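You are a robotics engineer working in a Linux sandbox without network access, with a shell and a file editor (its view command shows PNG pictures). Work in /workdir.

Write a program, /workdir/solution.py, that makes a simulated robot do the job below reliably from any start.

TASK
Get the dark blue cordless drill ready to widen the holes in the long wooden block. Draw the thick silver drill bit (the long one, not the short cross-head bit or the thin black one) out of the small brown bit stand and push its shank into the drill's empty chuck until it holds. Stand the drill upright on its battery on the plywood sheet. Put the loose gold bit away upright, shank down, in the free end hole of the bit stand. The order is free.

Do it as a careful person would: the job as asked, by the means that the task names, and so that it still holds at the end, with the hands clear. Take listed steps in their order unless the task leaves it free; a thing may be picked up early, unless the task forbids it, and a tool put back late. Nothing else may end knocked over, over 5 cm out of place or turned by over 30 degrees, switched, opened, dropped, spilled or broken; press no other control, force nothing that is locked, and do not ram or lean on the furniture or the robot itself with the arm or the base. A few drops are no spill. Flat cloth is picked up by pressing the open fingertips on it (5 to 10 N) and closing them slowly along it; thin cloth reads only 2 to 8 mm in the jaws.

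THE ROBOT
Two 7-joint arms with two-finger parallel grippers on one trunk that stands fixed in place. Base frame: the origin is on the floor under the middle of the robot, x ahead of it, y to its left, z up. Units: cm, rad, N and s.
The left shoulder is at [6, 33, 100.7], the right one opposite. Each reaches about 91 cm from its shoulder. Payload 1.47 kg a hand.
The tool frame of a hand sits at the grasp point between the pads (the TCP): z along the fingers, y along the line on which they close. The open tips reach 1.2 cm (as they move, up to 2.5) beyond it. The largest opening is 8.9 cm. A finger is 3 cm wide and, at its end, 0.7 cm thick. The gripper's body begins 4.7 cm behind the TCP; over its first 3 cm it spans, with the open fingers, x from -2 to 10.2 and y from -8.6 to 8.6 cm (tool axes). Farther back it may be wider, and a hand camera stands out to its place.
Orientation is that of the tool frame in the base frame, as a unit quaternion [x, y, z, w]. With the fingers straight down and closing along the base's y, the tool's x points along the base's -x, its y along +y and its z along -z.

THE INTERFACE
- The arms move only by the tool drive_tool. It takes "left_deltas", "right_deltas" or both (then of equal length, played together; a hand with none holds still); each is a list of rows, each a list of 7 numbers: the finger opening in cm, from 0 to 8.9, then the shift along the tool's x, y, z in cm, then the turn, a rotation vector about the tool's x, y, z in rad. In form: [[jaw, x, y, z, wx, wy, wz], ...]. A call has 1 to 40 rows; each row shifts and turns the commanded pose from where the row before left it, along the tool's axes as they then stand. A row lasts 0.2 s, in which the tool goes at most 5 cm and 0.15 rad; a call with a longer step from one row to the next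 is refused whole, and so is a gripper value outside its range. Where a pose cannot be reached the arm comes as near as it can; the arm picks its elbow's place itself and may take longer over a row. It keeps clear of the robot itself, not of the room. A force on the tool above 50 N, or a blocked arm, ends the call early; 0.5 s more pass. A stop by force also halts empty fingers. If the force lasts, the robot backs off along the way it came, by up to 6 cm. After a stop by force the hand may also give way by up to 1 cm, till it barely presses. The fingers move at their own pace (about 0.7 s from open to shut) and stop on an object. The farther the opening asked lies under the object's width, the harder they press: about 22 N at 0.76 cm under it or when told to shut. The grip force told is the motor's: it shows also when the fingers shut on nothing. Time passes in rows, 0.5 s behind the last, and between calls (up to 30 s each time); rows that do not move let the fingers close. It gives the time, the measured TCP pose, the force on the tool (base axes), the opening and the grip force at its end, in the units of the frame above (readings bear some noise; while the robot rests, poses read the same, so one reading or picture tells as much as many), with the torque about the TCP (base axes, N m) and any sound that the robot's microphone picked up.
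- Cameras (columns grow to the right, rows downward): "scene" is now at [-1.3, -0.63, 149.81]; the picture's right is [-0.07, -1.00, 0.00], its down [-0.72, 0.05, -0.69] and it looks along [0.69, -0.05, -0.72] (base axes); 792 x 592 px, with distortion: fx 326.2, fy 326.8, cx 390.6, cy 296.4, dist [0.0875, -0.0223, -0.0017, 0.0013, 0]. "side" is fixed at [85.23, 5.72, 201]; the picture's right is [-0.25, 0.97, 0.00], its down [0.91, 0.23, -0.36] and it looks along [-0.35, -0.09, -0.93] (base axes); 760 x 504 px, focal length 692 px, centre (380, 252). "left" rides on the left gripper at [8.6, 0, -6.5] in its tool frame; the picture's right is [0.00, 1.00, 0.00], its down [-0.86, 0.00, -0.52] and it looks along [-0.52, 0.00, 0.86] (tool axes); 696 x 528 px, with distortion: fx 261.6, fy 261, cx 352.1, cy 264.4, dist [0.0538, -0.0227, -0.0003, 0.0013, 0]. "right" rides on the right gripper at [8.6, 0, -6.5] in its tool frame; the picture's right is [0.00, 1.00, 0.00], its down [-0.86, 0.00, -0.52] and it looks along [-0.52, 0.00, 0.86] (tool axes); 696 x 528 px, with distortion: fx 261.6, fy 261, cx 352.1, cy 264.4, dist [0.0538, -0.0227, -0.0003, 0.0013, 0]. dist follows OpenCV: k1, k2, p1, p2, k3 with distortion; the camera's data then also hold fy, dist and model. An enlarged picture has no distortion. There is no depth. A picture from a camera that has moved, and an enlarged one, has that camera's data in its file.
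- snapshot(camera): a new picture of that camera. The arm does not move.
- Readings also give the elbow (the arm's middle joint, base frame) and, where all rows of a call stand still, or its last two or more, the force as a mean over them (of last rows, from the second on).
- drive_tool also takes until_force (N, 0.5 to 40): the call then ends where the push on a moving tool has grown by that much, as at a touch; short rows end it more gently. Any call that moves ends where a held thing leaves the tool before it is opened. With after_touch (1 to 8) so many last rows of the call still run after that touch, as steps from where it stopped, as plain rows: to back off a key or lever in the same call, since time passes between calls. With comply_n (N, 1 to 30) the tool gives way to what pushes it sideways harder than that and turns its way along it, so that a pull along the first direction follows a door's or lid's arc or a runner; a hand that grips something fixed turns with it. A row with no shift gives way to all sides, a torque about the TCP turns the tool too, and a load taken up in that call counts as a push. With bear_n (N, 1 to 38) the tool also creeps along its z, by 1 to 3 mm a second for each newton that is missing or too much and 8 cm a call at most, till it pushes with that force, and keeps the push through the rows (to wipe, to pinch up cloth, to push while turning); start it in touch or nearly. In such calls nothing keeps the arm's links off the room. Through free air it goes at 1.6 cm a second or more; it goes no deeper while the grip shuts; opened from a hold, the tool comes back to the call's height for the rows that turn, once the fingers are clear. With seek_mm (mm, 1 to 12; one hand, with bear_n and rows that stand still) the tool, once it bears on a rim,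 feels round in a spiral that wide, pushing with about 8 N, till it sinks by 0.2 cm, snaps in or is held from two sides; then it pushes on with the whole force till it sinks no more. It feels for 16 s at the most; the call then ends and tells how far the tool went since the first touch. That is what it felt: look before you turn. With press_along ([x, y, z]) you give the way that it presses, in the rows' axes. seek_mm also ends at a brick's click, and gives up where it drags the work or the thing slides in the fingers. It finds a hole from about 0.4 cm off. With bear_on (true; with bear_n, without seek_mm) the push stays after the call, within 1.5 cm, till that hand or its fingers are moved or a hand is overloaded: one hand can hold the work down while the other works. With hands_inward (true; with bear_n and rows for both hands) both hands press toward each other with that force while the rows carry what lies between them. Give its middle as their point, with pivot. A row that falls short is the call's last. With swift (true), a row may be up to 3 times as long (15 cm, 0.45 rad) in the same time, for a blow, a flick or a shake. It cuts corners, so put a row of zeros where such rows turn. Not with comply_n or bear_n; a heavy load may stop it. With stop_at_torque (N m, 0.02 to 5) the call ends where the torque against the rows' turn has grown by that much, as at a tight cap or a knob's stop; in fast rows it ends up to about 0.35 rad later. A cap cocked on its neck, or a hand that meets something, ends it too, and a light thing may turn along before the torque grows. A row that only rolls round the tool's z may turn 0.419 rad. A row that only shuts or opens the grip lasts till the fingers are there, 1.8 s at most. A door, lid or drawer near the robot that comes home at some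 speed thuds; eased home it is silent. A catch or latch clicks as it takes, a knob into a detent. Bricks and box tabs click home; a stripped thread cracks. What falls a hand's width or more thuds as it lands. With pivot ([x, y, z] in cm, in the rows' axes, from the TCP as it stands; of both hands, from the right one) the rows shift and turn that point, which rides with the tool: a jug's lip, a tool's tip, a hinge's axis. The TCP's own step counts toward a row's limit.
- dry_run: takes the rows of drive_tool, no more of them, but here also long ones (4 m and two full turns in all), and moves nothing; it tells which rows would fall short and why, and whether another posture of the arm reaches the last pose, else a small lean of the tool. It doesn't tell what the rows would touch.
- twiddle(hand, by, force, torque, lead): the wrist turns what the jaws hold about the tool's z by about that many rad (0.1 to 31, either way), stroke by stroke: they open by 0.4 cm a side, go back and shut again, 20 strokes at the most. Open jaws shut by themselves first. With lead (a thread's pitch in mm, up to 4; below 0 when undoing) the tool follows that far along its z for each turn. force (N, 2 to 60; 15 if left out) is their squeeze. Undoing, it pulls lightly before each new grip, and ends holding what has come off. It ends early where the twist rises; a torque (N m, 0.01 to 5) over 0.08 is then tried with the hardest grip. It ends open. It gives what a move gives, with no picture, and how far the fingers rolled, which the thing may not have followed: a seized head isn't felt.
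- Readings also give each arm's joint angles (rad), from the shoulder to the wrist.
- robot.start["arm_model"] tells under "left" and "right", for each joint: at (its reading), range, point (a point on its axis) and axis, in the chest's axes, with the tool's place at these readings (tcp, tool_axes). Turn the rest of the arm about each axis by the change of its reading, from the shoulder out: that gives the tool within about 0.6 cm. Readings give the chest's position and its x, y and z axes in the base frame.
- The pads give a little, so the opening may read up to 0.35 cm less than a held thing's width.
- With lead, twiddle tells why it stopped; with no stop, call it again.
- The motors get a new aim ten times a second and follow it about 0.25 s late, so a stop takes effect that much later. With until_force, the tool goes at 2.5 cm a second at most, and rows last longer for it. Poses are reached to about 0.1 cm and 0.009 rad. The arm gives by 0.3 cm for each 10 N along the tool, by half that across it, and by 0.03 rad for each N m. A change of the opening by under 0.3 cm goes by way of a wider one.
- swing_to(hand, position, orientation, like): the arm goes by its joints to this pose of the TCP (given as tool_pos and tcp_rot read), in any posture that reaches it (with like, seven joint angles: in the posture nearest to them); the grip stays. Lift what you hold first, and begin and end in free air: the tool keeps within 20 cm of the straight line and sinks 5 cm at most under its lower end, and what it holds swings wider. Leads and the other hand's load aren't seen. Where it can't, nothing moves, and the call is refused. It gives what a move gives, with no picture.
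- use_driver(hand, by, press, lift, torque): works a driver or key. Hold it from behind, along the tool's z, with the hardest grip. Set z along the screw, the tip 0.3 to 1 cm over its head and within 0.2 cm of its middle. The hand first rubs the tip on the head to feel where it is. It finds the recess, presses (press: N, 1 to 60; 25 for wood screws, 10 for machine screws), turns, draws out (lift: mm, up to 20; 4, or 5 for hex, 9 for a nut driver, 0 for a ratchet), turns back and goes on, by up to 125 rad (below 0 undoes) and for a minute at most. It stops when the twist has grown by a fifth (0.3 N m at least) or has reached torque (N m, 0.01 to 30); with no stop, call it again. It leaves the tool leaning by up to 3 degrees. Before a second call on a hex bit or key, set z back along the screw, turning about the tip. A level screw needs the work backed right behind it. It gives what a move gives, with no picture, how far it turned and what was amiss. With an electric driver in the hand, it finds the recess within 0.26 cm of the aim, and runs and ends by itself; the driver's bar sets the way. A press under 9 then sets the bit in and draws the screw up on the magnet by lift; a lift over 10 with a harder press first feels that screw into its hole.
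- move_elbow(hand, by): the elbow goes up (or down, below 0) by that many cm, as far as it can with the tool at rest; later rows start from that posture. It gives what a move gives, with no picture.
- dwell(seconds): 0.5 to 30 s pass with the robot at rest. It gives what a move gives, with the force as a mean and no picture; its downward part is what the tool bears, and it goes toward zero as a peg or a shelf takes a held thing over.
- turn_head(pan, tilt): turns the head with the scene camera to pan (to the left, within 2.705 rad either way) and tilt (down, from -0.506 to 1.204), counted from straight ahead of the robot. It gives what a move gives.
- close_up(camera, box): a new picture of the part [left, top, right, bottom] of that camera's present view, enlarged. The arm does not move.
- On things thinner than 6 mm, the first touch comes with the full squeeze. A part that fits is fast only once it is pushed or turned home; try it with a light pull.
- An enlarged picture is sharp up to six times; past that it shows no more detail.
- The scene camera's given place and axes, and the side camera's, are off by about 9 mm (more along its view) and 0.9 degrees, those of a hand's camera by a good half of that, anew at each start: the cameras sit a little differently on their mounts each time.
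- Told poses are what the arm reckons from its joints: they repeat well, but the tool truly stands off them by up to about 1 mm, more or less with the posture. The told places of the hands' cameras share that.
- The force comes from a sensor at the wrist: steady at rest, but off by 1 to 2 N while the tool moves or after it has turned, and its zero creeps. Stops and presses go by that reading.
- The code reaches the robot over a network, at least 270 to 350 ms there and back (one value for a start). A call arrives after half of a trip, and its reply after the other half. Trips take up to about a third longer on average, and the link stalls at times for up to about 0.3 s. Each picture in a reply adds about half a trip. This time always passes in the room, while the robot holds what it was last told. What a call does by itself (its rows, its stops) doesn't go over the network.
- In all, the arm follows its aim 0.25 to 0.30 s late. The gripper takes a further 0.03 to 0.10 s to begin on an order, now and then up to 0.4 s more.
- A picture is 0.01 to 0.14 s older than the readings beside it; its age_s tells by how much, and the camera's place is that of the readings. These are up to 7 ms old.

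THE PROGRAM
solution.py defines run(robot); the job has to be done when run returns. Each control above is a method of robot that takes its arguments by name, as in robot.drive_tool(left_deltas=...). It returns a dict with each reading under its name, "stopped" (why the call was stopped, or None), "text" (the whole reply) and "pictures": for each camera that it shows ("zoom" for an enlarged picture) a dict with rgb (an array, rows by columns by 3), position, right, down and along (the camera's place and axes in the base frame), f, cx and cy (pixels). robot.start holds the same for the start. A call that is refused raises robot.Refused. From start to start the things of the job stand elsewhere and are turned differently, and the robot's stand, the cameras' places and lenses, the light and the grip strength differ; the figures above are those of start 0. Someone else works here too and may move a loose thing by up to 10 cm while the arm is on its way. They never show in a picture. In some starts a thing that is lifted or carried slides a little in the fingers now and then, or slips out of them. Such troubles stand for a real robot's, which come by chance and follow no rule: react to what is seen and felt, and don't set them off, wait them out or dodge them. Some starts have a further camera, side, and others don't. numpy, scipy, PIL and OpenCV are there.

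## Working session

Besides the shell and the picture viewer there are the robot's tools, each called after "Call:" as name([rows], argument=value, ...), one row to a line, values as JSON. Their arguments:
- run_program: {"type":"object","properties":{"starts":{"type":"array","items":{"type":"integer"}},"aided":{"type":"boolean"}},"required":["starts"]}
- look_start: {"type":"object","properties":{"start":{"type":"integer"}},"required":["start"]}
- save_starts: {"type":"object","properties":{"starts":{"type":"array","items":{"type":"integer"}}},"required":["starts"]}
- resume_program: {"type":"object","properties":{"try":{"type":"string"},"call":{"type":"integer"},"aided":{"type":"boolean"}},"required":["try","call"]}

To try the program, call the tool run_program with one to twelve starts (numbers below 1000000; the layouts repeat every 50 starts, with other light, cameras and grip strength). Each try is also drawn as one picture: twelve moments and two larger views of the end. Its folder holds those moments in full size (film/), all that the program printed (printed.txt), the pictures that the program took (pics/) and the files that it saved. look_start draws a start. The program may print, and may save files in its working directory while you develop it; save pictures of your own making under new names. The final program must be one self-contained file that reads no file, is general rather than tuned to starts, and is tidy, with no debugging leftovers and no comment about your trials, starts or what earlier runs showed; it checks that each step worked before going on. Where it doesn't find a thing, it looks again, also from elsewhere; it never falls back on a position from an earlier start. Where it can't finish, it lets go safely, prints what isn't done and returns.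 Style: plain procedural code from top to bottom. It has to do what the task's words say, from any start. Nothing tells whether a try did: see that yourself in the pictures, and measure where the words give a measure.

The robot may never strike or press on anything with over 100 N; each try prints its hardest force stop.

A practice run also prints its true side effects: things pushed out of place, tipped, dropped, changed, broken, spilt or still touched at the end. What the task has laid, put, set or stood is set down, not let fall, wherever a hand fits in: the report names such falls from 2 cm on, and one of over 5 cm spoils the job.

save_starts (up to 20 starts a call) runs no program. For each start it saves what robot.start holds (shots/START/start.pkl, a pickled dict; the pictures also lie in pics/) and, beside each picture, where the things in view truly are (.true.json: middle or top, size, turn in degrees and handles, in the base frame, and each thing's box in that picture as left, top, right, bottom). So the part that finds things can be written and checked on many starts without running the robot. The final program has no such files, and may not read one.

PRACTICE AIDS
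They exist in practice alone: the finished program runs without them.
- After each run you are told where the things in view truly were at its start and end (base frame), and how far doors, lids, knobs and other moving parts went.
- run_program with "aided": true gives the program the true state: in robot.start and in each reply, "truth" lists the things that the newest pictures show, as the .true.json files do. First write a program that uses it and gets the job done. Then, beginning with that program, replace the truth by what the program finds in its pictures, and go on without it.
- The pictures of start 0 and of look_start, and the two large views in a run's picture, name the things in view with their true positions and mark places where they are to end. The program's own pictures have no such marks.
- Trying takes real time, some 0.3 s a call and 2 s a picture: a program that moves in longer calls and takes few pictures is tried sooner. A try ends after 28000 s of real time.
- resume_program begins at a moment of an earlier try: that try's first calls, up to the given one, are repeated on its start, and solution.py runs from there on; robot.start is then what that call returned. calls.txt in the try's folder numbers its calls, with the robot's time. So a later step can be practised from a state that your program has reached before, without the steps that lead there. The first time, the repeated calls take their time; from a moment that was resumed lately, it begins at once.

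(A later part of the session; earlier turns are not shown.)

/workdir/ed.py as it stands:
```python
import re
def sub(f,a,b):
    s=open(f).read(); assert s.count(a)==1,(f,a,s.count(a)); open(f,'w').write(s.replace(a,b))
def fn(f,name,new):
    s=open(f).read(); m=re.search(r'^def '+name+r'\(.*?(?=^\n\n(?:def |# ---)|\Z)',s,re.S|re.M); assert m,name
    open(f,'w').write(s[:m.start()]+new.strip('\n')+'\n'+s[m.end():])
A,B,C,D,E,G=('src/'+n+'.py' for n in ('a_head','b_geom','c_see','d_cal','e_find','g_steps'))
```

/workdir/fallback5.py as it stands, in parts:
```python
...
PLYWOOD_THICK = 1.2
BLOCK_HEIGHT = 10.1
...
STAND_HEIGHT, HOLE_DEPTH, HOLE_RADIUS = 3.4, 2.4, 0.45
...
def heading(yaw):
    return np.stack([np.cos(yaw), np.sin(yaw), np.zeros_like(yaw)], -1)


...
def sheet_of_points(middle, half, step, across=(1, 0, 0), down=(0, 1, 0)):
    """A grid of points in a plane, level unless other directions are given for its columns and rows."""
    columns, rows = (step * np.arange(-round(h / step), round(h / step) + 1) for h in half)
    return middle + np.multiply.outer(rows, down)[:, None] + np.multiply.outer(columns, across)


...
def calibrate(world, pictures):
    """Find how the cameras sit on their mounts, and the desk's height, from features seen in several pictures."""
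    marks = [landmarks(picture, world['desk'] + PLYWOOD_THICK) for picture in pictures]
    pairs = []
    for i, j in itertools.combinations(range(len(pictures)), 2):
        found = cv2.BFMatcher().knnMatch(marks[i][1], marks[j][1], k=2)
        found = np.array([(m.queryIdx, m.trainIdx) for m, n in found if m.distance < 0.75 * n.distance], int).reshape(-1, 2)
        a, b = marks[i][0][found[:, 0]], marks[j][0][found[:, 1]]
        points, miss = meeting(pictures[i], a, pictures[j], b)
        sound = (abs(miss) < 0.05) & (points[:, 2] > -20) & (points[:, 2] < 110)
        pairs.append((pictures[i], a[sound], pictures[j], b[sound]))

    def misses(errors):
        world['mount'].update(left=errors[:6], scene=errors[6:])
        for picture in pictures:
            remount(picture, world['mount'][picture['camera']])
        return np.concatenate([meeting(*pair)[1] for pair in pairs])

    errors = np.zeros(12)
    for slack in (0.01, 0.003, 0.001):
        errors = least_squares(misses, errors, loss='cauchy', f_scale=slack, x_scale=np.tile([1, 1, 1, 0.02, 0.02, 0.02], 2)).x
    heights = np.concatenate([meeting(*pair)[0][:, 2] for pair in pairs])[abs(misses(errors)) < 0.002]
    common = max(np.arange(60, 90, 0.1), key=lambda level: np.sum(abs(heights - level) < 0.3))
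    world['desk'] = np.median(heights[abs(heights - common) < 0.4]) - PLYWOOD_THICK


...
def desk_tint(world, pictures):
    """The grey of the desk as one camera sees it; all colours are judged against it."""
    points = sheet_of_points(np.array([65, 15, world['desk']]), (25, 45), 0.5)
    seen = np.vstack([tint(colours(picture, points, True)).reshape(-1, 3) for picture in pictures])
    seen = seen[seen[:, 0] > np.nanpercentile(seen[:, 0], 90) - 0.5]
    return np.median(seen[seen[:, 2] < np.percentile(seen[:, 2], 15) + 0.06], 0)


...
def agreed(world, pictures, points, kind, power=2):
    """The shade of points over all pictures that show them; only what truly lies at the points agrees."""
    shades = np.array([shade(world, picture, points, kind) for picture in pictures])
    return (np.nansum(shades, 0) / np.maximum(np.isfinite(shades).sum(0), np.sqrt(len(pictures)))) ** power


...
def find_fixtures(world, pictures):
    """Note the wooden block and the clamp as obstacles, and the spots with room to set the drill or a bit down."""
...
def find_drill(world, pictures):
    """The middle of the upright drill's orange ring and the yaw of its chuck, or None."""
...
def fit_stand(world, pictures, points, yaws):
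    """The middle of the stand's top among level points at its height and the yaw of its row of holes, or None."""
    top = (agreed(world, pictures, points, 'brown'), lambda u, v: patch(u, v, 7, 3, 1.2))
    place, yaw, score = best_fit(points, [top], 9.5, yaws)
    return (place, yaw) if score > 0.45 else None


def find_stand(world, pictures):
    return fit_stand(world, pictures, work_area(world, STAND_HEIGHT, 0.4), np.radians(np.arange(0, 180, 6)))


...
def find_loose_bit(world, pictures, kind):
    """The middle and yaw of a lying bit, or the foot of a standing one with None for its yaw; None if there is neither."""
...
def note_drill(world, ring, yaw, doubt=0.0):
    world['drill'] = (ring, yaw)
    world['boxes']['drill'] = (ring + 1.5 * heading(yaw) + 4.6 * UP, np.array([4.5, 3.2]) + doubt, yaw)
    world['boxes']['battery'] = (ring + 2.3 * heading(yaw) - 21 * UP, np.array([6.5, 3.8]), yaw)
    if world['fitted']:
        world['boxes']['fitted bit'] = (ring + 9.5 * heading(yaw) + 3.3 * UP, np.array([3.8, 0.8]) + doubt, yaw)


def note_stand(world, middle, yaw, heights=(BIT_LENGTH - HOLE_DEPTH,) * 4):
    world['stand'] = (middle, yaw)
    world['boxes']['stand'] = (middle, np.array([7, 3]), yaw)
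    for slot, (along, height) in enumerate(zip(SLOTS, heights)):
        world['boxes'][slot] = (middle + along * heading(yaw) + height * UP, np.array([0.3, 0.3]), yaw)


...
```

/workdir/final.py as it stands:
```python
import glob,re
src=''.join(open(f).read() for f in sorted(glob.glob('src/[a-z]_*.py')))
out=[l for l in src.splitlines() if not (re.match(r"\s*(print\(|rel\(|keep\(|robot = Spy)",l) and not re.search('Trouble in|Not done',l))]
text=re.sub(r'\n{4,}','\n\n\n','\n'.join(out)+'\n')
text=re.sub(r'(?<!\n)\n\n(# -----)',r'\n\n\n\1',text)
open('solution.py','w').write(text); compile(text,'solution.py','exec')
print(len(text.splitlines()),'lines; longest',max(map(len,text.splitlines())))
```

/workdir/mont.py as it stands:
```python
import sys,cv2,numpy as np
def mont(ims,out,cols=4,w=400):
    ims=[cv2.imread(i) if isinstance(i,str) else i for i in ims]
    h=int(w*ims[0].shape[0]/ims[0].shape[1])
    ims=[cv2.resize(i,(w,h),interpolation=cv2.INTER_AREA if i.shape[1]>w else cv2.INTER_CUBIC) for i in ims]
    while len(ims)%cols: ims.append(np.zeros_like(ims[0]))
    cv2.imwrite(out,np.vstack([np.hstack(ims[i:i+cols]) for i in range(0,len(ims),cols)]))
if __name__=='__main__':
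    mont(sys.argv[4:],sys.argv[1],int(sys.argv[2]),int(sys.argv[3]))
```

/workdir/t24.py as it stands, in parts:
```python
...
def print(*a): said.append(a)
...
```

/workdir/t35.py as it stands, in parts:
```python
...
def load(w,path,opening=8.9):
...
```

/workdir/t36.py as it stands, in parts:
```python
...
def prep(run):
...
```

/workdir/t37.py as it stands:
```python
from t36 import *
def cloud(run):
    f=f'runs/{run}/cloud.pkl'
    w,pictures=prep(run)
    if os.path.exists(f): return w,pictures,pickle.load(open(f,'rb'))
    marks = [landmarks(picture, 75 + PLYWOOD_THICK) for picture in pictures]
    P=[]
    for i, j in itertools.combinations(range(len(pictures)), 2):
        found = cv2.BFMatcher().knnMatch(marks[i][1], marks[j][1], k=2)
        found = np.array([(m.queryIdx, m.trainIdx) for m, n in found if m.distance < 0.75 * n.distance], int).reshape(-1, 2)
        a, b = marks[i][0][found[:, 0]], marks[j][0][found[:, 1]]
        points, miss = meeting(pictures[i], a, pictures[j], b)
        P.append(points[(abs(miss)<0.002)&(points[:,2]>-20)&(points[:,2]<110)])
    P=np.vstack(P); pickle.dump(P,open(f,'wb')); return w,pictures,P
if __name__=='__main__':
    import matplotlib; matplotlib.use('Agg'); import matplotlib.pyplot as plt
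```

```bash
cd /workdir && cat > t38.py <<'EOF'
from t37 import *
cv2.setNumThreads(1)
for run in sys.argv[1:]:
    run=os.path.basename(run)
    try: w,ps,P=cloud(run)
    except Exception as e: print(run,'skip',e); continue
    old=w['desk']; w['desk']=75.; w['grey']={'left': desk_tint(w, ps[:-1]), 'scene': desk_tint(w, ps[-1:])}
    around=P[:,None]+2*heading(np.radians(np.arange(0,360,45)))
    wood=agreed(w,ps,around,'pale wood').mean(1)>0.4
    H=P[wood,2]; levels=np.arange(60,90,0.1)
    c=np.array([np.sum(abs(H-l)<0.3) for l in levels]); l=levels[c.argmax()]
    c2=np.array([np.sum(abs(H-l)<0.3)+np.sum(abs(H-l-8.9)<0.3) for l in levels]); l2=levels[c2.argmax()]
    ca=np.array([np.sum(abs(P[:,2]-l)<0.3) for l in levels])
    far=abs(levels-76.2)>0.8
    F=np.r_[H,H-8.9]
    print(run,'old %.2f'%old,ca[~far].max(),ca[far].max(),'| wood %.2f'%(np.median(H[abs(H-l)<0.4])-1.2),c[~far].max(),c[far].max(),'%.1f'%levels[far][c[far].argmax()],'| both %.2f'%(np.median(F[abs(F-l2)<0.4])-1.2),c2[~far].max(),c2[far].max(),flush=True)
EOF
export OMP_NUM_THREADS=1; (python3 t38.py runs/065* runs/061* runs/052* > o1.txt &  python3 t38.py runs/058* runs/043* runs/041* > o2.txt; wait); cat o1.txt o2.txt
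```

```text
065_start224 old 74.96 234 85 | wood 74.98 215 54 78.3 | both 74.98 265 215
065_start225 old 75.01 352 68 | wood 75.00 333 61 78.4 | both 75.00 393 333
065_start226 old 75.02 370 96 | wood 75.02 337 62 85.0 | both 75.01 397 337
065_start227 old 75.01 196 76 | wood 75.01 179 69 78.4 | both 75.00 210 179
065_start228 old 74.92 226 107 | wood 74.90 213 35 84.9 | both 74.90 247 213
065_start229 old 76.04 83 83 | wood 74.95 59 56 78.4 | both 74.96 107 59
065_start230 old 74.97 332 138 | wood 74.97 303 38 85.0 | both 74.97 341 303
065_start231 old 75.18 213 101 | wood 75.13 189 56 77.0 | both 75.12 222 189
065_start232 old 75.06 230 88 | wood 75.04 196 31 85.0 | both 75.02 227 196
065_start233 old 75.04 419 111 | wood 75.05 396 51 78.3 | both 75.04 435 396
061_start208 old 75.07 189 83 | wood 75.06 169 41 85.0 | both 75.05 206 169
061_start209 old 75.16 167 62 | wood 75.18 143 52 78.3 | both 75.15 186 143
061_start210 old 74.99 182 68 | wood 75.01 169 41 77.0 | both 75.01 196 169
061_start211 old 74.93 351 112 | wood 74.90 330 64 78.4 | both 74.90 372 330
061_start212 old 75.09 196 55 | wood 75.05 185 33 77.0 | both 75.08 213 185
061_start213 old 74.99 340 81 | wood 75.00 320 50 85.0 | both 74.99 370 320
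061_start214 old 74.98 240 60 | wood 74.95 217 36 84.9 | both 74.95 253 217
061_start215 old 74.98 477 151 | wood 75.00 449 104 78.3 | both 74.99 544 449
061_start216 old 75.12 447 82 | wood 75.11 430 63 78.4 | both 75.10 483 430
061_start217 old 75.00 325 68 | wood 75.00 308 34 85.1 | both 75.00 342 308
061_start221 old 74.93 268 59 | wood 74.92 233 41 78.4 | both 74.92 270 233
061_start256 old 74.93 245 61 | wood 74.92 216 56 85.1 | both 74.93 272 216
052_start41 old 75.07 355 103 | wood 75.06 335 50 85.1 | both 75.06 383 335
052_start43 old 75.08 329 59 | wood 75.08 311 32 85.2 | both 75.08 340 311
052_start46 old 75.00 498 126 | wood 75.00 467 80 78.4 | both 75.00 533 467
052_start47 old 75.14 497 164 | wood 75.12 448 71 78.4 | both 75.12 492 448
052_start49 old 75.04 212 103 | wood 75.05 195 43 78.5 | both 75.05 227 195
052_start95 old 75.01 444 130 | wood 75.03 410 79 78.4 | both 75.03 449 410
052_start97 old 75.00 407 136 | wood 75.01 384 74 78.4 | both 75.01 425 384
052_start99 old 75.03 358 155 | wood 75.06 326 70 78.3 | both 75.05 370 326
058_start200 old 75.03 235 102 | wood 75.02 208 78 78.3 | both 75.00 249 208
058_start201 old 75.05 358 96 | wood 75.05 333 85 78.3 | both 75.04 368 333
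058_start202 old 74.97 264 88 | wood 74.92 243 37 78.5 | both 74.92 277 243
058_start203 old 75.03 210 87 | wood 75.04 196 56 85.0 | both 75.03 248 196
058_start204 old 75.04 350 52 | wood 75.05 325 29 85.2 | both 75.05 353 325
058_start205 old 75.02 474 93 | wood 75.01 441 55 78.4 | both 75.01 487 442
058_start206 old 74.94 156 42 | wood 75.02 139 40 85.0 | both 75.00 179 139
058_start207 old 75.01 378 98 | wood 75.02 348 79 78.4 | both 75.01 403 348
058_start247 old 75.01 398 114 | wood 75.00 375 93 78.4 | both 75.00 415 375
058_start249 old 74.98 257 65 | wood 74.98 241 57 84.9 | both 74.95 297 241
043_start40 old 74.94 268 58 | wood 74.93 250 44 84.9 | both 74.93 293 250
043_start41 old 75.03 364 70 | wood 75.01 326 53 85.1 | both 75.01 379 326
043_start42 old 75.11 196 70 | wood 75.09 177 39 78.5 | both 75.09 207 177
043_start43 old 75.03 378 70 | wood 75.03 354 48 85.0 | both 75.03 400 354
043_start44 old 75.04 306 85 | wood 75.04 301 73 85.1 | both 75.03 374 301
043_start45 old 74.93 525 146 | wood 74.94 493 74 78.3 | both 74.94 535 493
043_start46 old 75.01 447 121 | wood 75.02 417 78 78.4 | both 75.01 476 417
043_start47 old 75.13 487 177 | wood 75.13 437 71 78.3 | both 75.12 496 437
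043_start48 old 74.96 384 74 | wood 74.96 350 56 85.0 | both 74.96 406 350
043_start49 old 75.04 226 82 | wood 75.03 200 36 78.2 | both 75.04 235 200
041_start117 old 74.95 238 66 | wood 74.95 224 28 85.1 | both 74.95 251 224
041_start50 old 74.93 397 126 | wood 74.91 377 107 78.3 | both 74.91 446 377
041_start53 old 74.92 182 68 | wood 74.94 156 36 85.1 | both 74.94 189 156
041_start55 old 74.99 343 121 | wood 74.99 316 47 85.0 | both 74.99 363 316
041_start57 old 74.98 273 59 | wood 74.98 258 52 78.2 | both 74.97 291 258
041_start59 old 74.96 559 146 | wood 74.96 533 112 78.3 | both 74.96 582 533
041_start62 old 75.12 206 61 | wood 75.08 186 36 77.0 | both 75.07 218 186
041_start70 old 75.08 356 69 | wood 75.08 330 48 85.0 | both 75.07 376 330
041_start74 old 75.05 445 105 | wood 75.05 426 71 78.2 | both 75.04 472 426
041_start84 old 74.95 240 65 | wood 74.97 225 48 85.0 | both 74.97 272 225
041_start86 old 75.10 163 69 | wood 75.08 146 36 77.0 | both 75.07 182 146
041_start88 old 74.99 259 96 | wood 74.98 244 60 78.3 | both 74.97 289 244
```

```bash
cd /workdir && cat > t39.py <<'EOF'
from t37 import *
for f in sorted(glob.glob('runs/*/cloud.pkl')):
    H=pickle.load(open(f,'rb'))[:,2]; levels=np.arange(60,90,0.1)
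    desks=H[:,None]-(PLYWOOD_THICK,STAND_HEIGHT,BLOCK_HEIGHT)
    c=np.array([np.prod(1+np.sum(abs(desks-l)<0.3,0)) for l in levels]); l=levels[c.argmax()]
    far=abs(levels-75)>0.6
    print(f[5:-10],'%.2f'%np.median(desks[abs(desks-l)<0.4]),'%.1f'%(c[~far].max()/c[far].max()),'%.1f'%levels[far][c[far].argmax()],end=' | ')
EOF
python3 t39.py
```

```text
041_start117 74.95 10.9 73.6 | 041_start50 74.92 115.4 74.0 | 041_start53 74.97 13.4 73.9 | 041_start55 74.99 11.6 73.9 | 041_start57 74.96 32.9 73.5 | 041_start59 74.96 77.7 73.9 | 041_start62 75.04 20.5 74.0 | 041_start70 75.06 70.0 73.8 | 041_start74 75.01 47.9 73.7 | 041_start84 74.97 70.1 73.8 | 041_start86 75.06 21.5 73.6 | 041_start88 74.96 25.9 74.0 | 043_start40 74.92 53.1 72.6 | 043_start41 75.02 67.0 73.0 | 043_start42 75.09 18.6 74.1 | 043_start43 75.03 39.5 73.0 | 043_start44 75.03 31.0 74.0 | 043_start45 74.93 85.2 73.7 | 043_start46 75.01 72.9 73.0 | 043_start47 75.10 82.1 73.9 | 043_start48 74.97 95.9 72.9 | 043_start49 75.03 25.8 73.7 | 052_start41 75.06 20.9 73.8 | 052_start43 75.05 21.9 73.1 | 052_start46 74.99 48.6 73.0 | 052_start47 75.09 84.1 73.6 | 052_start49 75.02 21.2 73.8 | 052_start95 75.01 47.3 73.6 | 052_start97 74.97 47.4 73.7 | 052_start99 75.03 24.9 73.7 | 058_start200 74.98 69.9 73.8 | 058_start201 75.01 26.2 73.6 | 058_start202 74.93 15.7 74.0 | 058_start203 74.99 10.7 73.8 | 058_start204 75.06 31.8 73.8 | 058_start205 75.00 30.5 74.0 | 058_start206 75.02 16.2 73.8 | 058_start207 75.00 53.4 73.6 | 058_start247 75.00 54.0 73.8 | 058_start249 74.96 105.7 73.1 | 061_start208 75.03 12.1 73.9 | 061_start209 75.06 65.8 73.5 | 061_start210 75.00 7.8 73.7 | 061_start211 74.91 25.2 73.7 | 061_start212 75.03 15.7 74.1 | 061_start213 74.99 26.3 74.0 | 061_start214 74.95 16.9 73.7 | 061_start215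 74.97 257.3 72.8 | 061_start216 75.07 62.3 73.7 | 061_start217 74.99 26.0 73.7 | 061_start221 74.93 29.8 72.6 | 061_start256 74.95 42.7 74.0 | 065_start224 74.97 60.4 73.8 | 065_start225 74.99 116.4 73.7 | 065_start226 75.01 28.1 73.1 | 065_start227 75.00 77.0 72.8 | 065_start228 74.88 5.3 74.0 | 065_start229 74.97 40.1 73.3 | 065_start230 74.99 5.1 73.9 | 065_start231 75.12 9.5 74.3 | 065_start232 75.03 9.6 73.7 | 065_start233 75.01 31.7 73.8 | 
```

```bash
cd /workdir && python3 - <<'EOF'
exec(open('ed.py').read())
sub(D,"""    common = max(np.arange(60, 90, 0.1), key=lambda level: np.sum(abs(heights - level) < 0.3))
    world['desk'] = np.median(heights[abs(heights - common) < 0.4]) - PLYWOOD_THICK
""","""    desks = heights[:, None] - (PLYWOOD_THICK, STAND_HEIGHT, BLOCK_HEIGHT)  # all three wooden tops have to agree
    common = max(np.arange(60, 90, 0.1), key=lambda level: np.prod(1 + np.sum(abs(desks - level) < 0.3, 0)))
    world['desk'] = np.median(desks[abs(desks - common) < 0.4])
""")
EOF
cat > t40.py <<'EOF'
from t36 import *
os.remove('runs/065_start229/cal.pkl')
w,ps=prep('065_start229'); print(w['desk']); find_fixtures(w,ps); print(find_drill(w,ps),find_stand(w,ps))
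w['fitted']=False; note_drill(w,*find_drill(w,ps)); note_stand(w,*find_stand(w,ps)); print(find_loose_bit(w,ps,'gold'))
EOF
python3 t40.py; sed -n '/^def drag_bit/,/^def pick_up_bit/p' src/g_steps*; for s in 225 226 227 230 233; do echo == $s; cat runs/065_start$s/printed.txt; wc -l runs/065_start$s/calls.txt; done; head -c 1500 runs/065_start233/calls.txt; ls runs/065_start233
```

```text
75.00981487401049
block [ 57.6  -12.8   85.11] 0.0 1.478503
clamp [41.2  -3.6  81.01] 150.0 0.72981894
ply 259 [ 49.   -43.    76.21] [ 68.   -29.    76.21]
drill [ 65.2   25.2  103.56] 268.0 2.698133
ring [ 65.2   25.4  103.56] 0.12711097
stand [51.2  20.   78.41] 78.0 0.63750917
(array([ 65.2 ,  25.4 , 103.56]), np.float64(4.6774823953448035)) (array([51.2 , 20.  , 78.41]), np.float64(1.361356816555577))
drill [ 65.2   25.2  103.56] 268.0 2.698133
ring [ 65.2   25.4  103.56] 0.12711097
stand [51.2  20.   78.41] 78.0 0.63750917
standing [37.88 36.64 75.01] 0.1511414705713413
standing [ 36.98 -15.02  76.21] 0.06810316053464602
standing [49.94 22.06 78.41] 0.14731858729345665
standing [ 64.34 -10.52  85.11] 0.02948488832864059
(array([54.8 , 10.18, 75.36]), np.float64(3.141592653589793))
def drag_bit(world):
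    """Slide the pinched bit toward the open desk, turning its shank toward the robot, and let go; give where it then lies."""
    (place, tool), (end, way) = pose_now(world, 'left'), world['held']
    balls = np.vstack([hand_balls(0.6), np.column_stack([np.linspace(end, end - BIT_LENGTH * way, 9), np.full(9, 0.3)])])
    first, askew = (place + 0.4 * UP, tool), wrap(2.7 - yaw_of(tool @ way))
    options = []
    for yaw, part in itertools.product(np.radians(np.arange(0, 360, 15)), (0, 0.25, 0.5, 1)):
        last = (first[0] + 7 * heading(yaw), turn(UP, part * askew) @ tool)
        gaps = [room_gap(world, at + balls[:, :3] @ axes.T, balls[:, 3]) for at, axes in between(first, last, 0.7, 0.1)]
        middle = last[0] + last[1] @ (end - BIT_LENGTH / 2 * way)
        cramped = 4 * np.mean(np.maximum(5 - np.array(gaps), 0)) + 20 * max(0.5 - min(gaps), 0)
        remote = 0.5 * KDTree(world['bare']).query(middle)[0] + 0.5 * max(world['bare'][:, 0].min() - middle[0], 0) ** 2
        options.append((cramped + remote + 3 * abs(askew) * (1 - part), [first, last], None))
    path = choose_path(world, 'left', options, 0.6, from_here=True)[1] or min(options, key=lambda option: option[0])[1]
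    print('drag', path[1][0] - path[0][0], np.degrees([yaw_of(pose[1] @ way) for pose in path]).round())
    glide(world, 'left', path, 0.4, 0.08, until_force=4)
    shift_by(world, 'left', -11 * UP, 0.12, until_force=3)
    set_jaw(world, 'left', PINCH)
    shift_by(world, 'left', 11 * UP)
    return pose_now(world, 'left')[0] - 13 * UP


def raise_bit(world):
    """Stand the pinched bit up about its shank's end, so that it cannot fall far, and lift it; tell whether there is room."""
    (place, tool), end = pose_now(world, 'left'), world['held'][0]
    foot = place + tool @ end + 0.4 * UP
    options = []
    for yaw, rise in itertools.product(np.radians(np.arange(-150, -65, 10)), (0.5, 2, 4, 7, 11)):
        upright = pointing(yaw, 0)
        ends = [(foot, tool)] + between((foot, tool), (foot + rise * UP, upright), 3, 0.35) + [(foot + 12 * UP, upright)]
        options.append((rise + abs(yaw + 1.5), [(point - axes @ end, axes) for point, axes in ends], None))
    path = choose_path(world, 'left', options, 0.8, from_here=True)[1]
    print('raise', path and (round((path[-2][0] + path[-2][1] @ end - foot)[2]), round(np.degrees(yaw_of(path[-1][1][:, 2])))))
    if path and glide(world, 'left', path, 1.5, 0.12):
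        shift_by(world, 'left', 8 * UP)
    return path is not None


def roll_bit_out(world, middle, way):
    """Roll a bit under the fingertips a little way from the thing that it lies against."""
    options = []
    for side, offset, lean, back in itertools.product((1, -1), (0.3, 0.8, 1.2), (0, 0.15), (0, 2.5, -2.5)):
        away = side * np.cross(UP, way)
        tool = pointing(yaw_of(away), np.pi / 2 + lean)
        top = middle - back * way + 0.3 * UP + tool @ [offset, 0, -FINGER_END]
        path = [(top + shift, tool) for shift in (11 * UP, UP, 0, 3 * away)]
        options.append((8 * offset + 20 * lean + 0.3 * abs(back), path, away))
    path, away = reach(world, 'left', options, PINCH)
    print('roll', (path[2][0] - middle) @ path[2][1], path[2][1][:, 2])
    set_jaw(world, 'left', PINCH)
    if not glide(world, 'left', path[1:2], 0.5, until_force=4) and shift_by(world, 'left', -2 * UP, 0.1, until_force=2.5):
        place, tool = pose_now(world, 'left')
        glide(world, 'left', [(place - 0.3 * UP + far * away, tool) for far in (0, 3)], 0.2)
    shift_by(world, 'left', 11 * UP)


def pinch_options(world, middle, way):
    """Ways to pinch a lying bit, each tagged with whether the bit can be raised from that grip."""
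    tilts = [(0, 0)] + [(lean, 0) for lean in LEANS] + [(0, slant) for slant in SLANTS]
    options = []
    for back, roll, (lean, slant) in itertools.product((2.5, 3.3, 1.6, 5, 0, -1, -2, -3, -4, -5), (np.pi, 0), tilts):
        tool = turn(way, lean) @ pointing(yaw_of(way), np.pi / 2 + slant, roll)
        corner = -1.2 * np.sign(tool[2, 0]) if slant else 0
        grip = middle - (0.7 * back if slant else back) * way - tool @ [corner, 0, FINGER_END - 0.3]
        ready = 1 < back < 4 and roll > 0 and lean == slant == 0 and way[1] > -0.2  # a shank pointing right would flip the wrist
        cost = abs(back - 2.5) if ready else 0.2 * abs(back) + 150 * lean ** 2 + 15 * abs(slant) + 4 / (1 + world['failures'])
        options.append((cost, [(grip + 13 * UP + 4 * way, tool)] + [(grip + rise * UP, tool) for rise in (11, 1, 0)], ready))
    return options


def pinch_bit(world, kind, near, yaw):
    """Pinch a lying bit with the fingertips flat on the surface; tell whether that could be done by its flutes."""
    picture = look_from(world, near, yaw_of(near - [6, 33, 0]), 85, 25, 8)
    keep('lying', world, picture, near, yaw)
    points, yaws = sheet_of_points(near, (8, 8), 0.06), yaw + np.radians(np.r_[-6:7:1.5, 174:187:1.5])
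    lane = abs((points - near) @ heading(yaw + np.pi / 2)) < 3
    middle, yaw, score = fit_bit(world, [picture], points, kind, yaws, lane)
    way = toward_shank(picture, middle, yaw)
    if score < 0.4 or way is None:
        world['decoys'] += [near, middle]
        raise Trouble(f'the {kind} bit is not where it seemed to be')
    options = pinch_options(world, middle, way)
    if choose_path(world, 'left', options, PINCH)[0] is None:
        roll_bit_out(world, middle, way)
        raise Trouble(f'there was no room for the fingers beside the {kind} bit')
    path, ready = reach(world, 'left', options, PINCH)
    print('pinch', ready, (middle - path[-1][0]) @ way, round(np.arccos(-path[0][1][2, 2] * 0.999999), 2))
    set_jaw(world, 'left', PINCH)
    seen, _, score = fit_bit(world, [snap(world, 'left', middle, 8)], points, kind, yaws, lane)
    aside = seen - middle - (seen - middle) @ way * way
    if score < 0.3 or np.linalg.norm(aside) > 0.6:
        raise Trouble(f'the {kind} bit has moved')
    path = [(place + aside, tool) for place, tool in path]
    if not glide(world, 'left', path[1:3], 0.5, until_force=4):
        shift_by(world, 'left', -2.6 * UP, 0.1, until_force=3)
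        shift_by(world, 'left', -0.25 * UP, 0.1)
        set_jaw(world, 'left', 0)
        place, tool = pose_now(world, 'left')
        along = np.array([np.sign(way @ tool[:, 0]), 0, 0])
        world['held'] = (((middle - place) @ way + BIT_LENGTH / 2) * along + (FINGER_END - 0.3) * UP, along)
    if not holds(world, 'left'):
        glide(world, 'left', path[1:2], 2)
        raise Trouble(f'the fingers missed the {kind} bit')
    return ready


def pick_up_bit(world, kind, near):
== 225
Trouble in putting the gold bit away: the gold bit did not come up with the fingers
Trouble in putting the gold bit away: the fingers missed the gold bit
304 runs/065_start225/calls.txt
== 226
Trouble in putting the gold bit away: the fingers missed the gold bit
265 runs/065_start226/calls.txt
== 227
Trouble in putting the gold bit away: the gold bit did not come up with the fingers
Trouble in putting the gold bit away: the gold bit did not come up with the fingers
368 runs/065_start227/calls.txt
== 230
Trouble in putting the gold bit away: the fingers missed the gold bit
300 runs/065_start230/calls.txt
== 233
Trouble in putting the gold bit away: the fingers missed the gold bit
Trouble in putting the gold bit away: the gold bit did not come up with the fingers
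352 runs/065_start233/calls.txt
1 1.3 s turn_head
2 3.7 s swing_to
3 5.6 s swing_to
4 7.3 s swing_to
5 8.3 s drive_tool
6 8.7 s snapshot
7 10.4 s swing_to
8 11.7 s swing_to
9 12.8 s drive_tool
10 13.1 s snapshot
11 15.8 s swing_to
12 18.0 s swing_to
13 19.1 s drive_tool
14 19.4 s snapshot
15 22.4 s swing_to
16 24.2 s swing_to
17 25.3 s drive_tool
18 25.6 s snapshot
19 27.7 s swing_to
20 29.9 s swing_to
21 30.9 s drive_tool
22 31.2 s snapshot
23 34.2 s swing_to
24 35.7 s swing_to
25 37.5 s drive_tool
26 37.8 s snapshot
27 40.6 s swing_to
28 42.3 s swing_to
29 43.4 s drive_tool
30 43.6 s snapshot
31 45.6 s swing_to
32 47.0 s swing_to
33 48.0 s drive_tool
34 48.4 s snapshot
35 48.9 s snapshot
36 77.8 s swing_to
37 80.3 s swing_to
38 80.6 s dry_run
39 82.0 s drive_tool
40 82.3 s close_up
41 87.4 s drive_tool
42 87.7 s close_up
43 90.3 s drive_tool
44 90.7 s close_up
45 93.5 s drive_tool
46 95.3 s drive_tool
47 100.6 s drive_tool
48 100.9 s dry_run
49 109.9 s drive_tool
50 114.7 s drive_tool
51 117.5 s drive_tool
52 119.0 s drive_tool
53 121.1 s drive_tool
54 123.0 s drive_tool
55 124.4 s drive_tool
56 125.9 s drive_tool
57 127.3 s drive_tool
58 128.7 s drive_tool
59 130.2 s drive_tool
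60 131.6 s drive_tool
61 133.1 s drive_tool
62 134.5 s drive_tool
63 136.8 s drive_tool
64 138.2 s drive_tool
65 139.7 s drive_tool
66 141.3 s drive_tool
67 142.4 s drive_tool
68 143.8 s drive_tool
69 145.3 s drive_tool
70 147.1 s drive_tool
71 149.3 s drive_tool
72 152.0 s swing_to
73 154.3 s swing_to
74 155.4 s drive_tool
75 155cal.pkl
calls.txt
cloud.pkl
film
film.png
pics
printed.txt
solution.py
```

```bash
cd /workdir && for d in runs/058* runs/061*; do echo "== $d"; cat $d/printed.txt | cut -c1-120; done; grep -n -A6 "^def holds" src/b_geom*; for s in 225 226 230 233; do ls runs/065_start$s/pics | grep png | tail -32 | tr '\n' ' '; echo; done; diff fallback4.py fallback5.py | head -150
```

```text
== runs/058_start200
== runs/058_start201
Trouble in putting the gold bit away: the fingers missed the gold bit
== runs/058_start202
Trouble in putting the gold bit away: the gold bit did not come up with the fingers
== runs/058_start203
== runs/058_start204
Trouble in putting the gold bit away: the fingers missed the gold bit
Trouble in putting the gold bit away: the gold bit did not come up with the fingers
== runs/058_start205
== runs/058_start206
Trouble in putting the gold bit away: the gold bit is not in its hole
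Trouble in putting the gold bit away: the gold bit did not come up with the fingers
== runs/058_start207
== runs/058_start247
== runs/058_start249
== runs/061_start208
Trouble in putting the gold bit away: the gold bit is not in its hole
== runs/061_start209
== runs/061_start210
== runs/061_start211
Trouble in putting the gold bit away: the gold bit did not come up with the fingers
== runs/061_start212
== runs/061_start213
== runs/061_start214
== runs/061_start215
== runs/061_start216
== runs/061_start217
== runs/061_start221
Trouble in fitting the silver bit: the left arm was stopped on its way
Trouble in fitting the silver bit: the silver bit is not where it seemed to be
Trouble in fitting the silver bit: the silver bit is not where it seemed to be
Trouble in fitting the silver bit: the silver bit is not where it seemed to be
Trouble in fitting the silver bit: the silver bit is not where it seemed to be
Trouble in fitting the silver bit: the silver bit is not where it seemed to be
Trouble in fitting the silver bit: the silver bit is not where it seemed to be
Trouble in fitting the silver bit: the silver bit is not where it seemed to be
Trouble in fitting the silver bit: the silver bit is not where it seemed to be
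Trouble in fitting the silver bit: the silver bit is not where it seemed to be
Trouble in fitting the silver bit: the silver bit is not where it seemed to be
Trouble in fitting the silver bit: the silver bit is not where it seemed to be
Not done: fitting the silver bit
== runs/061_start256
263:def holds(world, hand):
264-    return world['jaw'][hand] == 0 and world['read'][hand + '_opening'] > 0.3
265-
266-
267-def travel_gap(world, hand, joints):
268-    """The arm's clearance in these postures, with that of a bit in its fingers, which is also to stay over the desk."""
269-    gap = arm_gap(world, hand, joints, world['read'][hand + '_opening'])
208_zoom.png 213_zoom.png 218_zoom.png 232_zoom.png 236_zoom.png 239_zoom.png 242_zoom.png 245_zoom.png 248_zoom.png 252_zoom.png 255_zoom.png 258_zoom.png 264_zoom.png 274_zoom.png 277_zoom.png 280_zoom.png 283_zoom.png 286_zoom.png 289_zoom.png 293_zoom.png 296_zoom.png 300_zoom.png 306_zoom.png 316_left.png 317_zoom.png 319_left.png 321_zoom.png 334_zoom.png 337_zoom.png 340_zoom.png 343_zoom.png 346_zoom.png 
180_zoom.png 184_zoom.png 187_zoom.png 191_zoom.png 194_zoom.png 197_zoom.png 200_zoom.png 204_zoom.png 207_zoom.png 210_zoom.png 213_zoom.png 217_zoom.png 221_zoom.png 231_zoom.png 234_zoom.png 237_zoom.png 241_zoom.png 244_zoom.png 247_zoom.png 250_zoom.png 253_zoom.png 257_zoom.png 261_zoom.png 275_left.png 276_zoom.png 278_left.png 279_zoom.png 291_zoom.png 294_zoom.png 297_zoom.png 301_zoom.png 304_zoom.png 
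196_zoom.png 199_zoom.png 204_zoom.png 207_zoom.png 210_zoom.png 213_zoom.png 217_zoom.png 222_zoom.png 233_zoom.png 236_zoom.png 239_zoom.png 243_zoom.png 247_zoom.png 250_zoom.png 253_zoom.png 256_zoom.png 260_zoom.png 266_zoom.png 280_zoom.png 283_zoom.png 286_zoom.png 290_zoom.png 295_zoom.png 309_left.png 310_zoom.png 312_left.png 313_zoom.png 326_zoom.png 329_zoom.png 332_zoom.png 335_zoom.png 339_zoom.png 
250_zoom.png 254_zoom.png 258_zoom.png 261_zoom.png 264_zoom.png 267_zoom.png 271_zoom.png 275_zoom.png 288_zoom.png 291_zoom.png 294_zoom.png 298_zoom.png 302_zoom.png 317_zoom.png 320_zoom.png 323_zoom.png 326_zoom.png 330_zoom.png 334_zoom.png 337_zoom.png 340_zoom.png 343_zoom.png 347_zoom.png 369_left.png 370_zoom.png 372_left.png 373_zoom.png 385_zoom.png 388_zoom.png 391_zoom.png 394_zoom.png 398_zoom.png 
17c17,18
< LEANS = (0, 0.08, -0.08, 0.16, -0.16)  # sideways tilts (rad) for pinching a bit that lies next to something
---
> LEANS = (0.08, -0.08, 0.16, -0.16)  # sideways tilts (rad) for pinching a bit that lies next to something
> SLANTS = (0.3, -0.3, 0.6, -0.6)     # lengthwise tilts for one that lies far off
734c735
<             maps.append([odd * metal, metal * ramp(cv2.cornerMinEigenVal(excess[..., 0], int(0.8 / step)) / step ** 2, 0, 0.06)])
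---
>             maps.append([odd * metal, metal * ramp(cv2.cornerMinEigenVal(excess[..., 0], int(0.8 / step)), 0, 0.002)])
918c919
<         filled = looks[slot, 0] < 0.6 and (kind == 'silver' or gold_stands_in(world, pictures[0], near, yaw))
---
>         filled = looks[slot, 0] < 0.78 and (kind == 'silver' or gold_stands_in(world, pictures[0], near, yaw))
1099c1100
<         remote = 0.5 * KDTree(world['bare']).query(middle)[0]
---
>         remote = 0.5 * KDTree(world['bare']).query(middle)[0] + 0.5 * max(world['bare'][:, 0].min() - middle[0], 0) ** 2
1142a1144
>     tilts = [(0, 0)] + [(lean, 0) for lean in LEANS] + [(0, slant) for slant in SLANTS]
1144,1148c1146,1151
<     for back, roll, lean in itertools.product((2.5, 3.3, 1.6, 5, 0, -1, -2, -3, -4, -5), (np.pi, 0), LEANS):
<         tool = turn(way, lean) @ pointing(yaw_of(way), np.pi / 2, roll)
<         grip = middle - back * way - (FINGER_END - 0.3) * tool[:, 2]
<         ready = 1 < back < 4 and roll > 0 and lean == 0 and way[1] > -0.2  # a shank pointing right would flip the wrist
<         cost = abs(back - 2.5) if ready else 0.2 * abs(back) + 150 * lean ** 2 + 4 / (1 + world['failures'])
---
>     for back, roll, (lean, slant) in itertools.product((2.5, 3.3, 1.6, 5, 0, -1, -2, -3, -4, -5), (np.pi, 0), tilts):
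>         tool = turn(way, lean) @ pointing(yaw_of(way), np.pi / 2 + slant, roll)
>         corner = -1.2 * np.sign(tool[2, 0]) if slant else 0
>         grip = middle - (0.7 * back if slant else back) * way - tool @ [corner, 0, FINGER_END - 0.3]
>         ready = 1 < back < 4 and roll > 0 and lean == slant == 0 and way[1] > -0.2  # a shank pointing right would flip the wrist
>         cost = abs(back - 2.5) if ready else 0.2 * abs(back) + 150 * lean ** 2 + 15 * abs(slant) + 4 / (1 + world['failures'])
1157c1160,1161
<     middle, yaw, score = fit_bit(world, [picture], points, kind, yaws)
---
>     lane = abs((points - near) @ heading(yaw + np.pi / 2)) < 3
>     middle, yaw, score = fit_bit(world, [picture], points, kind, yaws, lane)
1159c1163
<     if score < 0.45 or way is None:
---
>     if score < 0.4 or way is None:
1168c1172
<     seen, _, score = fit_bit(world, [snap(world, 'left', middle, 8)], points, kind, yaws)
---
>     seen, _, score = fit_bit(world, [snap(world, 'left', middle, 8)], points, kind, yaws, lane)
```

```bash
cd /workdir && A=runs/065_start226/pics; B=runs/065_start230/pics; C=runs/065_start233/pics; D=runs/065_start225/pics; python3 mont.py v/m.png 4 450 $A/{217,221,257,261}_zoom.png $B/{217,222,260,266,290,295}_zoom.png $C/{271,275,298,302,343,347}_zoom.png $D/{258,264,300,306}_zoom.png; sed -n 185,215p runs/065_start226/calls.txt | tr '\n' ';'; ls runs/065_start233/pics | grep png | tr '\n' ' '
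```

```text
185 407.2 s dry_run;186 408.9 s drive_tool;187 409.3 s close_up;188 416.7 s drive_tool;189 419.9 s drive_tool;190 421.4 s drive_tool;191 423.4 s drive_tool;192 425.5 s drive_tool;193 427.2 s drive_tool;194 429.4 s swing_to;195 430.6 s drive_tool;196 431.0 s close_up;197 433.7 s swing_to;198 434.9 s drive_tool;199 435.3 s close_up;200 437.9 s swing_to;201 439.0 s drive_tool;202 439.6 s close_up;203 442.9 s swing_to;204 444.1 s drive_tool;205 444.5 s close_up;206 447.4 s swing_to;207 448.5 s drive_tool;208 448.9 s close_up;209 452.7 s swing_to;210 453.9 s drive_tool;211 454.4 s close_up;212 457.2 s swing_to;213 458.3 s drive_tool;214 458.7 s close_up;215 461.3 s swing_to;000_left.png 000_right.png 000_scene.png 000_side.png 007_left.png 012_left.png 017_left.png 022_left.png 027_left.png 032_left.png 037_left.png 042_left.png 043_scene.png 049_zoom.png 052_zoom.png 054_zoom.png 094_zoom.png 097_zoom.png 101_zoom.png 105_zoom.png 109_zoom.png 112_zoom.png 120_zoom.png 125_zoom.png 129_zoom.png 134_zoom.png 137_zoom.png 141_zoom.png 145_zoom.png 150_zoom.png 155_left.png 158_left.png 169_left.png 170_zoom.png 172_left.png 173_zoom.png 192_zoom.png 195_zoom.png 198_zoom.png 202_zoom.png 205_zoom.png 208_zoom.png 211_zoom.png 216_zoom.png 219_zoom.png 222_zoom.png 225_zoom.png 229_zoom.png 234_zoom.png 244_zoom.png 247_zoom.png 250_zoom.png 254_zoom.png 258_zoom.png 261_zoom.png 264_zoom.png 267_zoom.png 271_zoom.png 275_zoom.png 288_zoom.png 291_zoom.png 294_zoom.png 298_zoom.png 302_zoom.png 317_zoom.png 320_zoom.png 323_zoom.png 326_zoom.png 330_zoom.png 334_zoom.png 337_zoom.png 340_zoom.png 343_zoom.png 347_zoom.png 369_left.png 370_zoom.png 372_left.png 373_zoom.png 385_zoom.png 388_zoom.png 391_zoom.png 394_zoom.png 398_zoom.png 
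```

View /workdir/v/m.png

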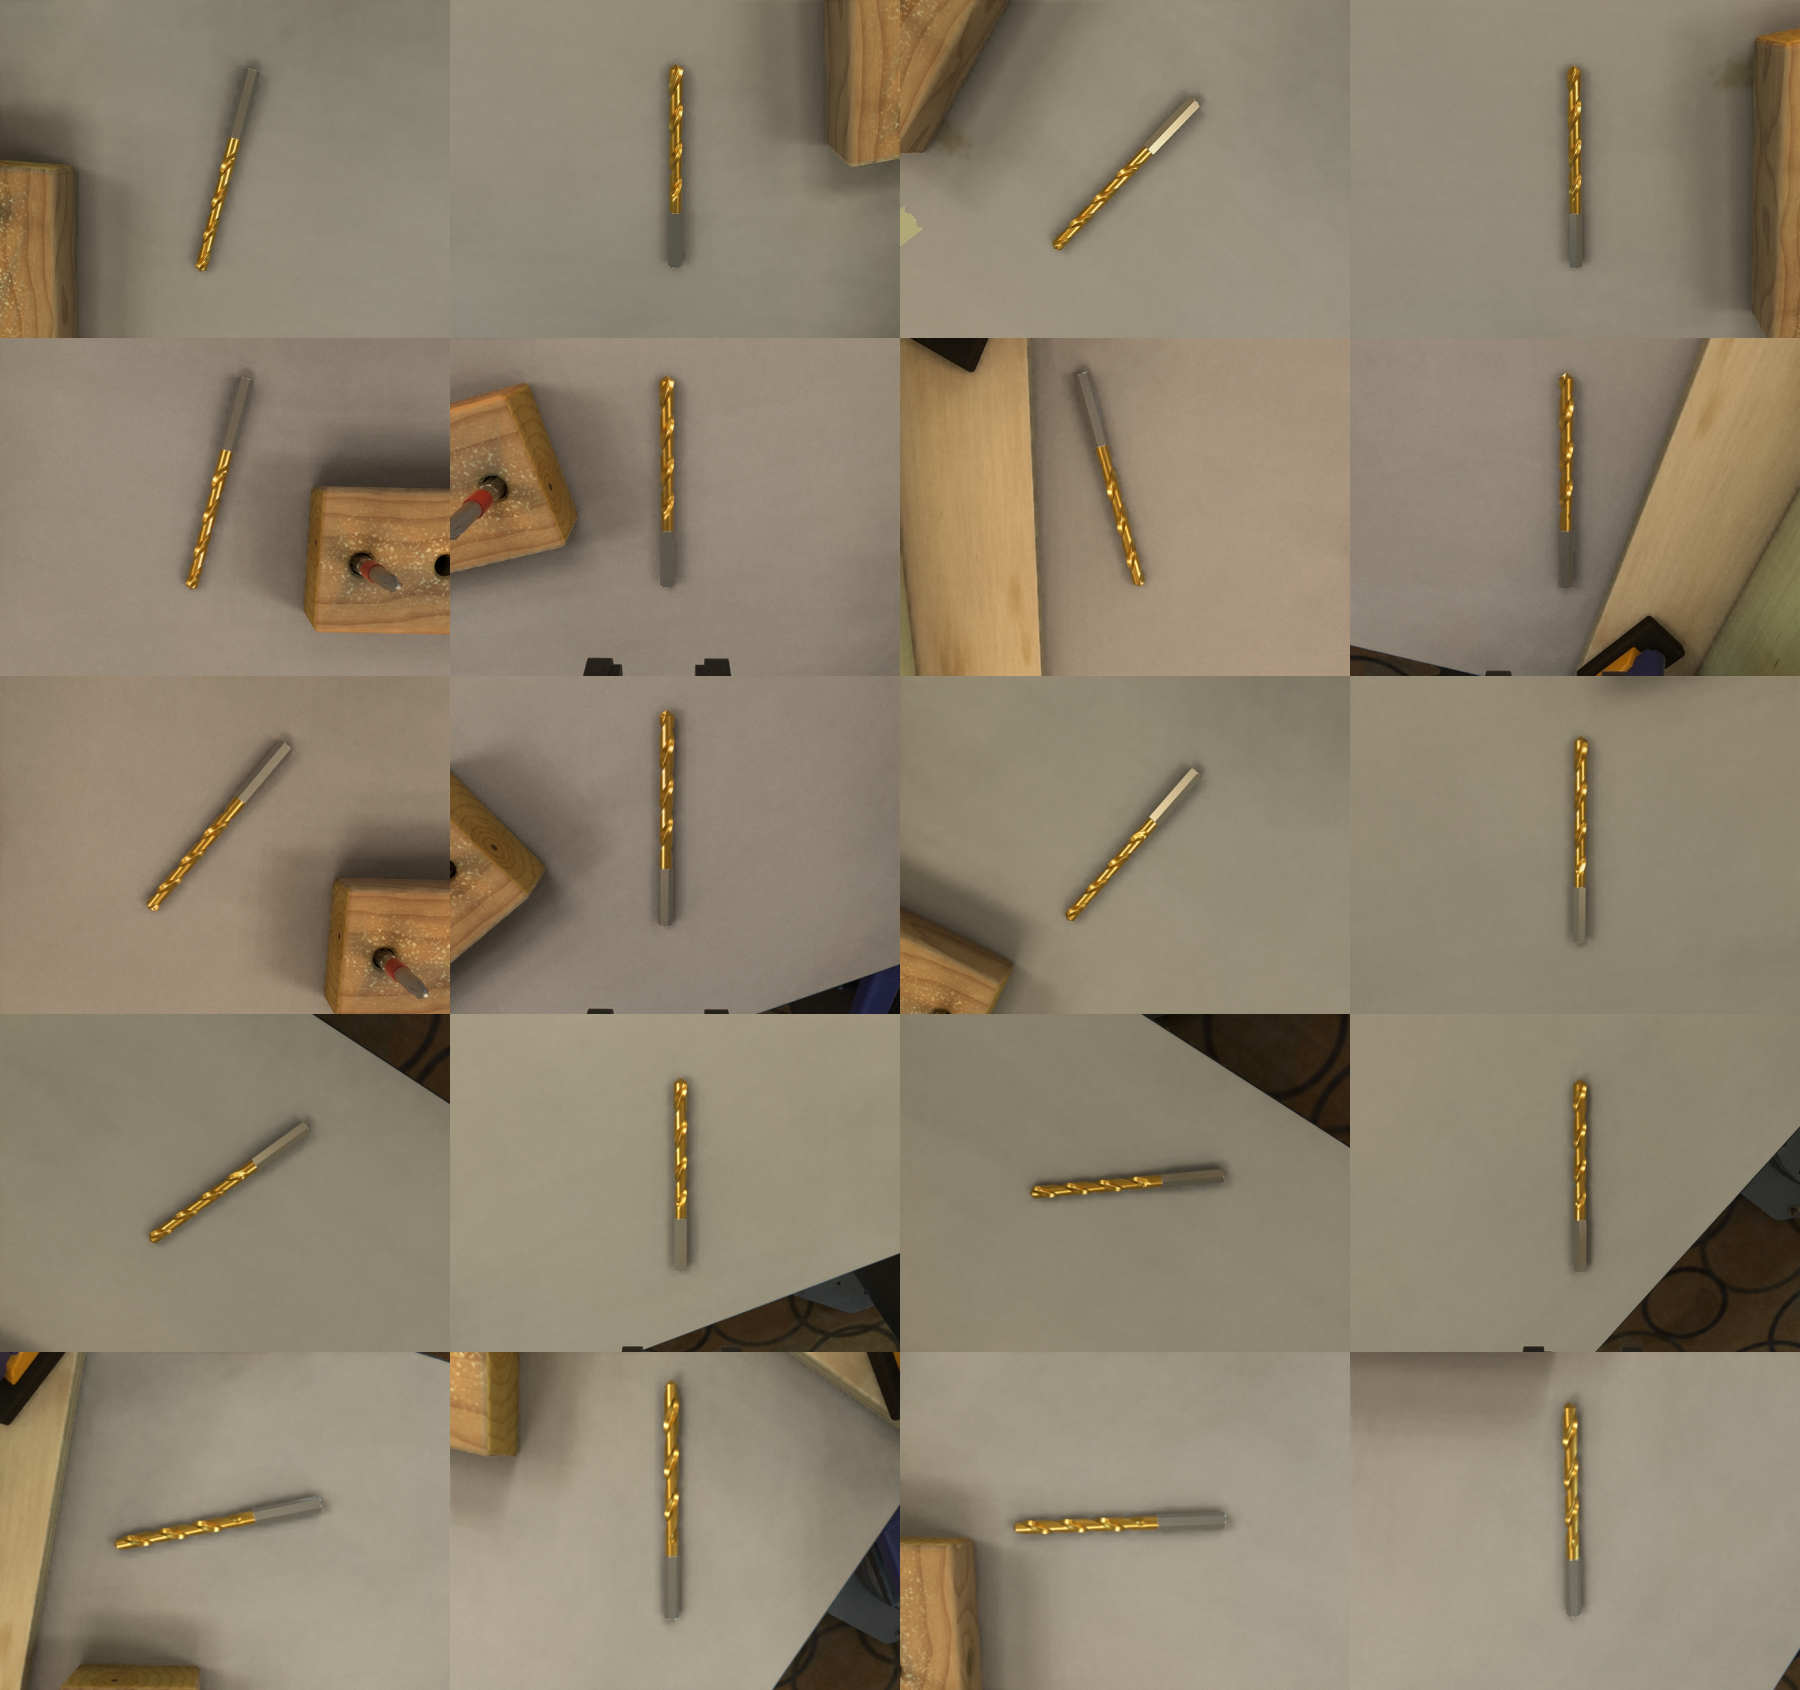

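```bash
cd /workdir && cat > t41.py <<'EOF'
from t36 import *
w,ps=prep('065_start233'); m,y=find_stand(w,ps); P='runs/065_start233/pics/'
for ns in ((145,150),(211,216),(254,258),(326,330),(394,398)):
    print(ns,end=' '); fit_stand(w,[load(w,P+f'{n}_zoom',1.6) for n in ns],sheet_of_points(m,(11,11),0.07),y+np.radians(np.arange(-12,12.1,0.7)))
EOF
python3 t41.py; python3 final.py && python3 lint.py; diff fallback5.py solution.py
```

```text
stand [62.4  12.8  78.44] 90.0 0.56807506
(145, 150) stand [62.82 12.38 78.44] 91.99999999999999 0.7297723
(211, 216) stand [62.82 12.45 78.44] 91.29999999999998 0.73832005
(254, 258) stand [62.82 12.45 78.44] 91.29999999999998 0.7397149
(326, 330) stand [62.82 12.45 78.44] 91.29999999999998 0.7395743
(394, 398) stand [62.82 12.45 78.44] 91.29999999999998 0.7427087
1388 lines; longest 130
unused top {'run'}
524,525c524,526
<     common = max(np.arange(60, 90, 0.1), key=lambda level: np.sum(abs(heights - level) < 0.3))
<     world['desk'] = np.median(heights[abs(heights - common) < 0.4]) - PLYWOOD_THICK
---
>     desks = heights[:, None] - (PLYWOOD_THICK, STAND_HEIGHT, BLOCK_HEIGHT)  # all three wooden tops have to agree
>     common = max(np.arange(60, 90, 0.1), key=lambda level: np.prod(1 + np.sum(abs(desks - level) < 0.3, 0)))
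>     world['desk'] = np.median(desks[abs(desks - common) < 0.4])
```

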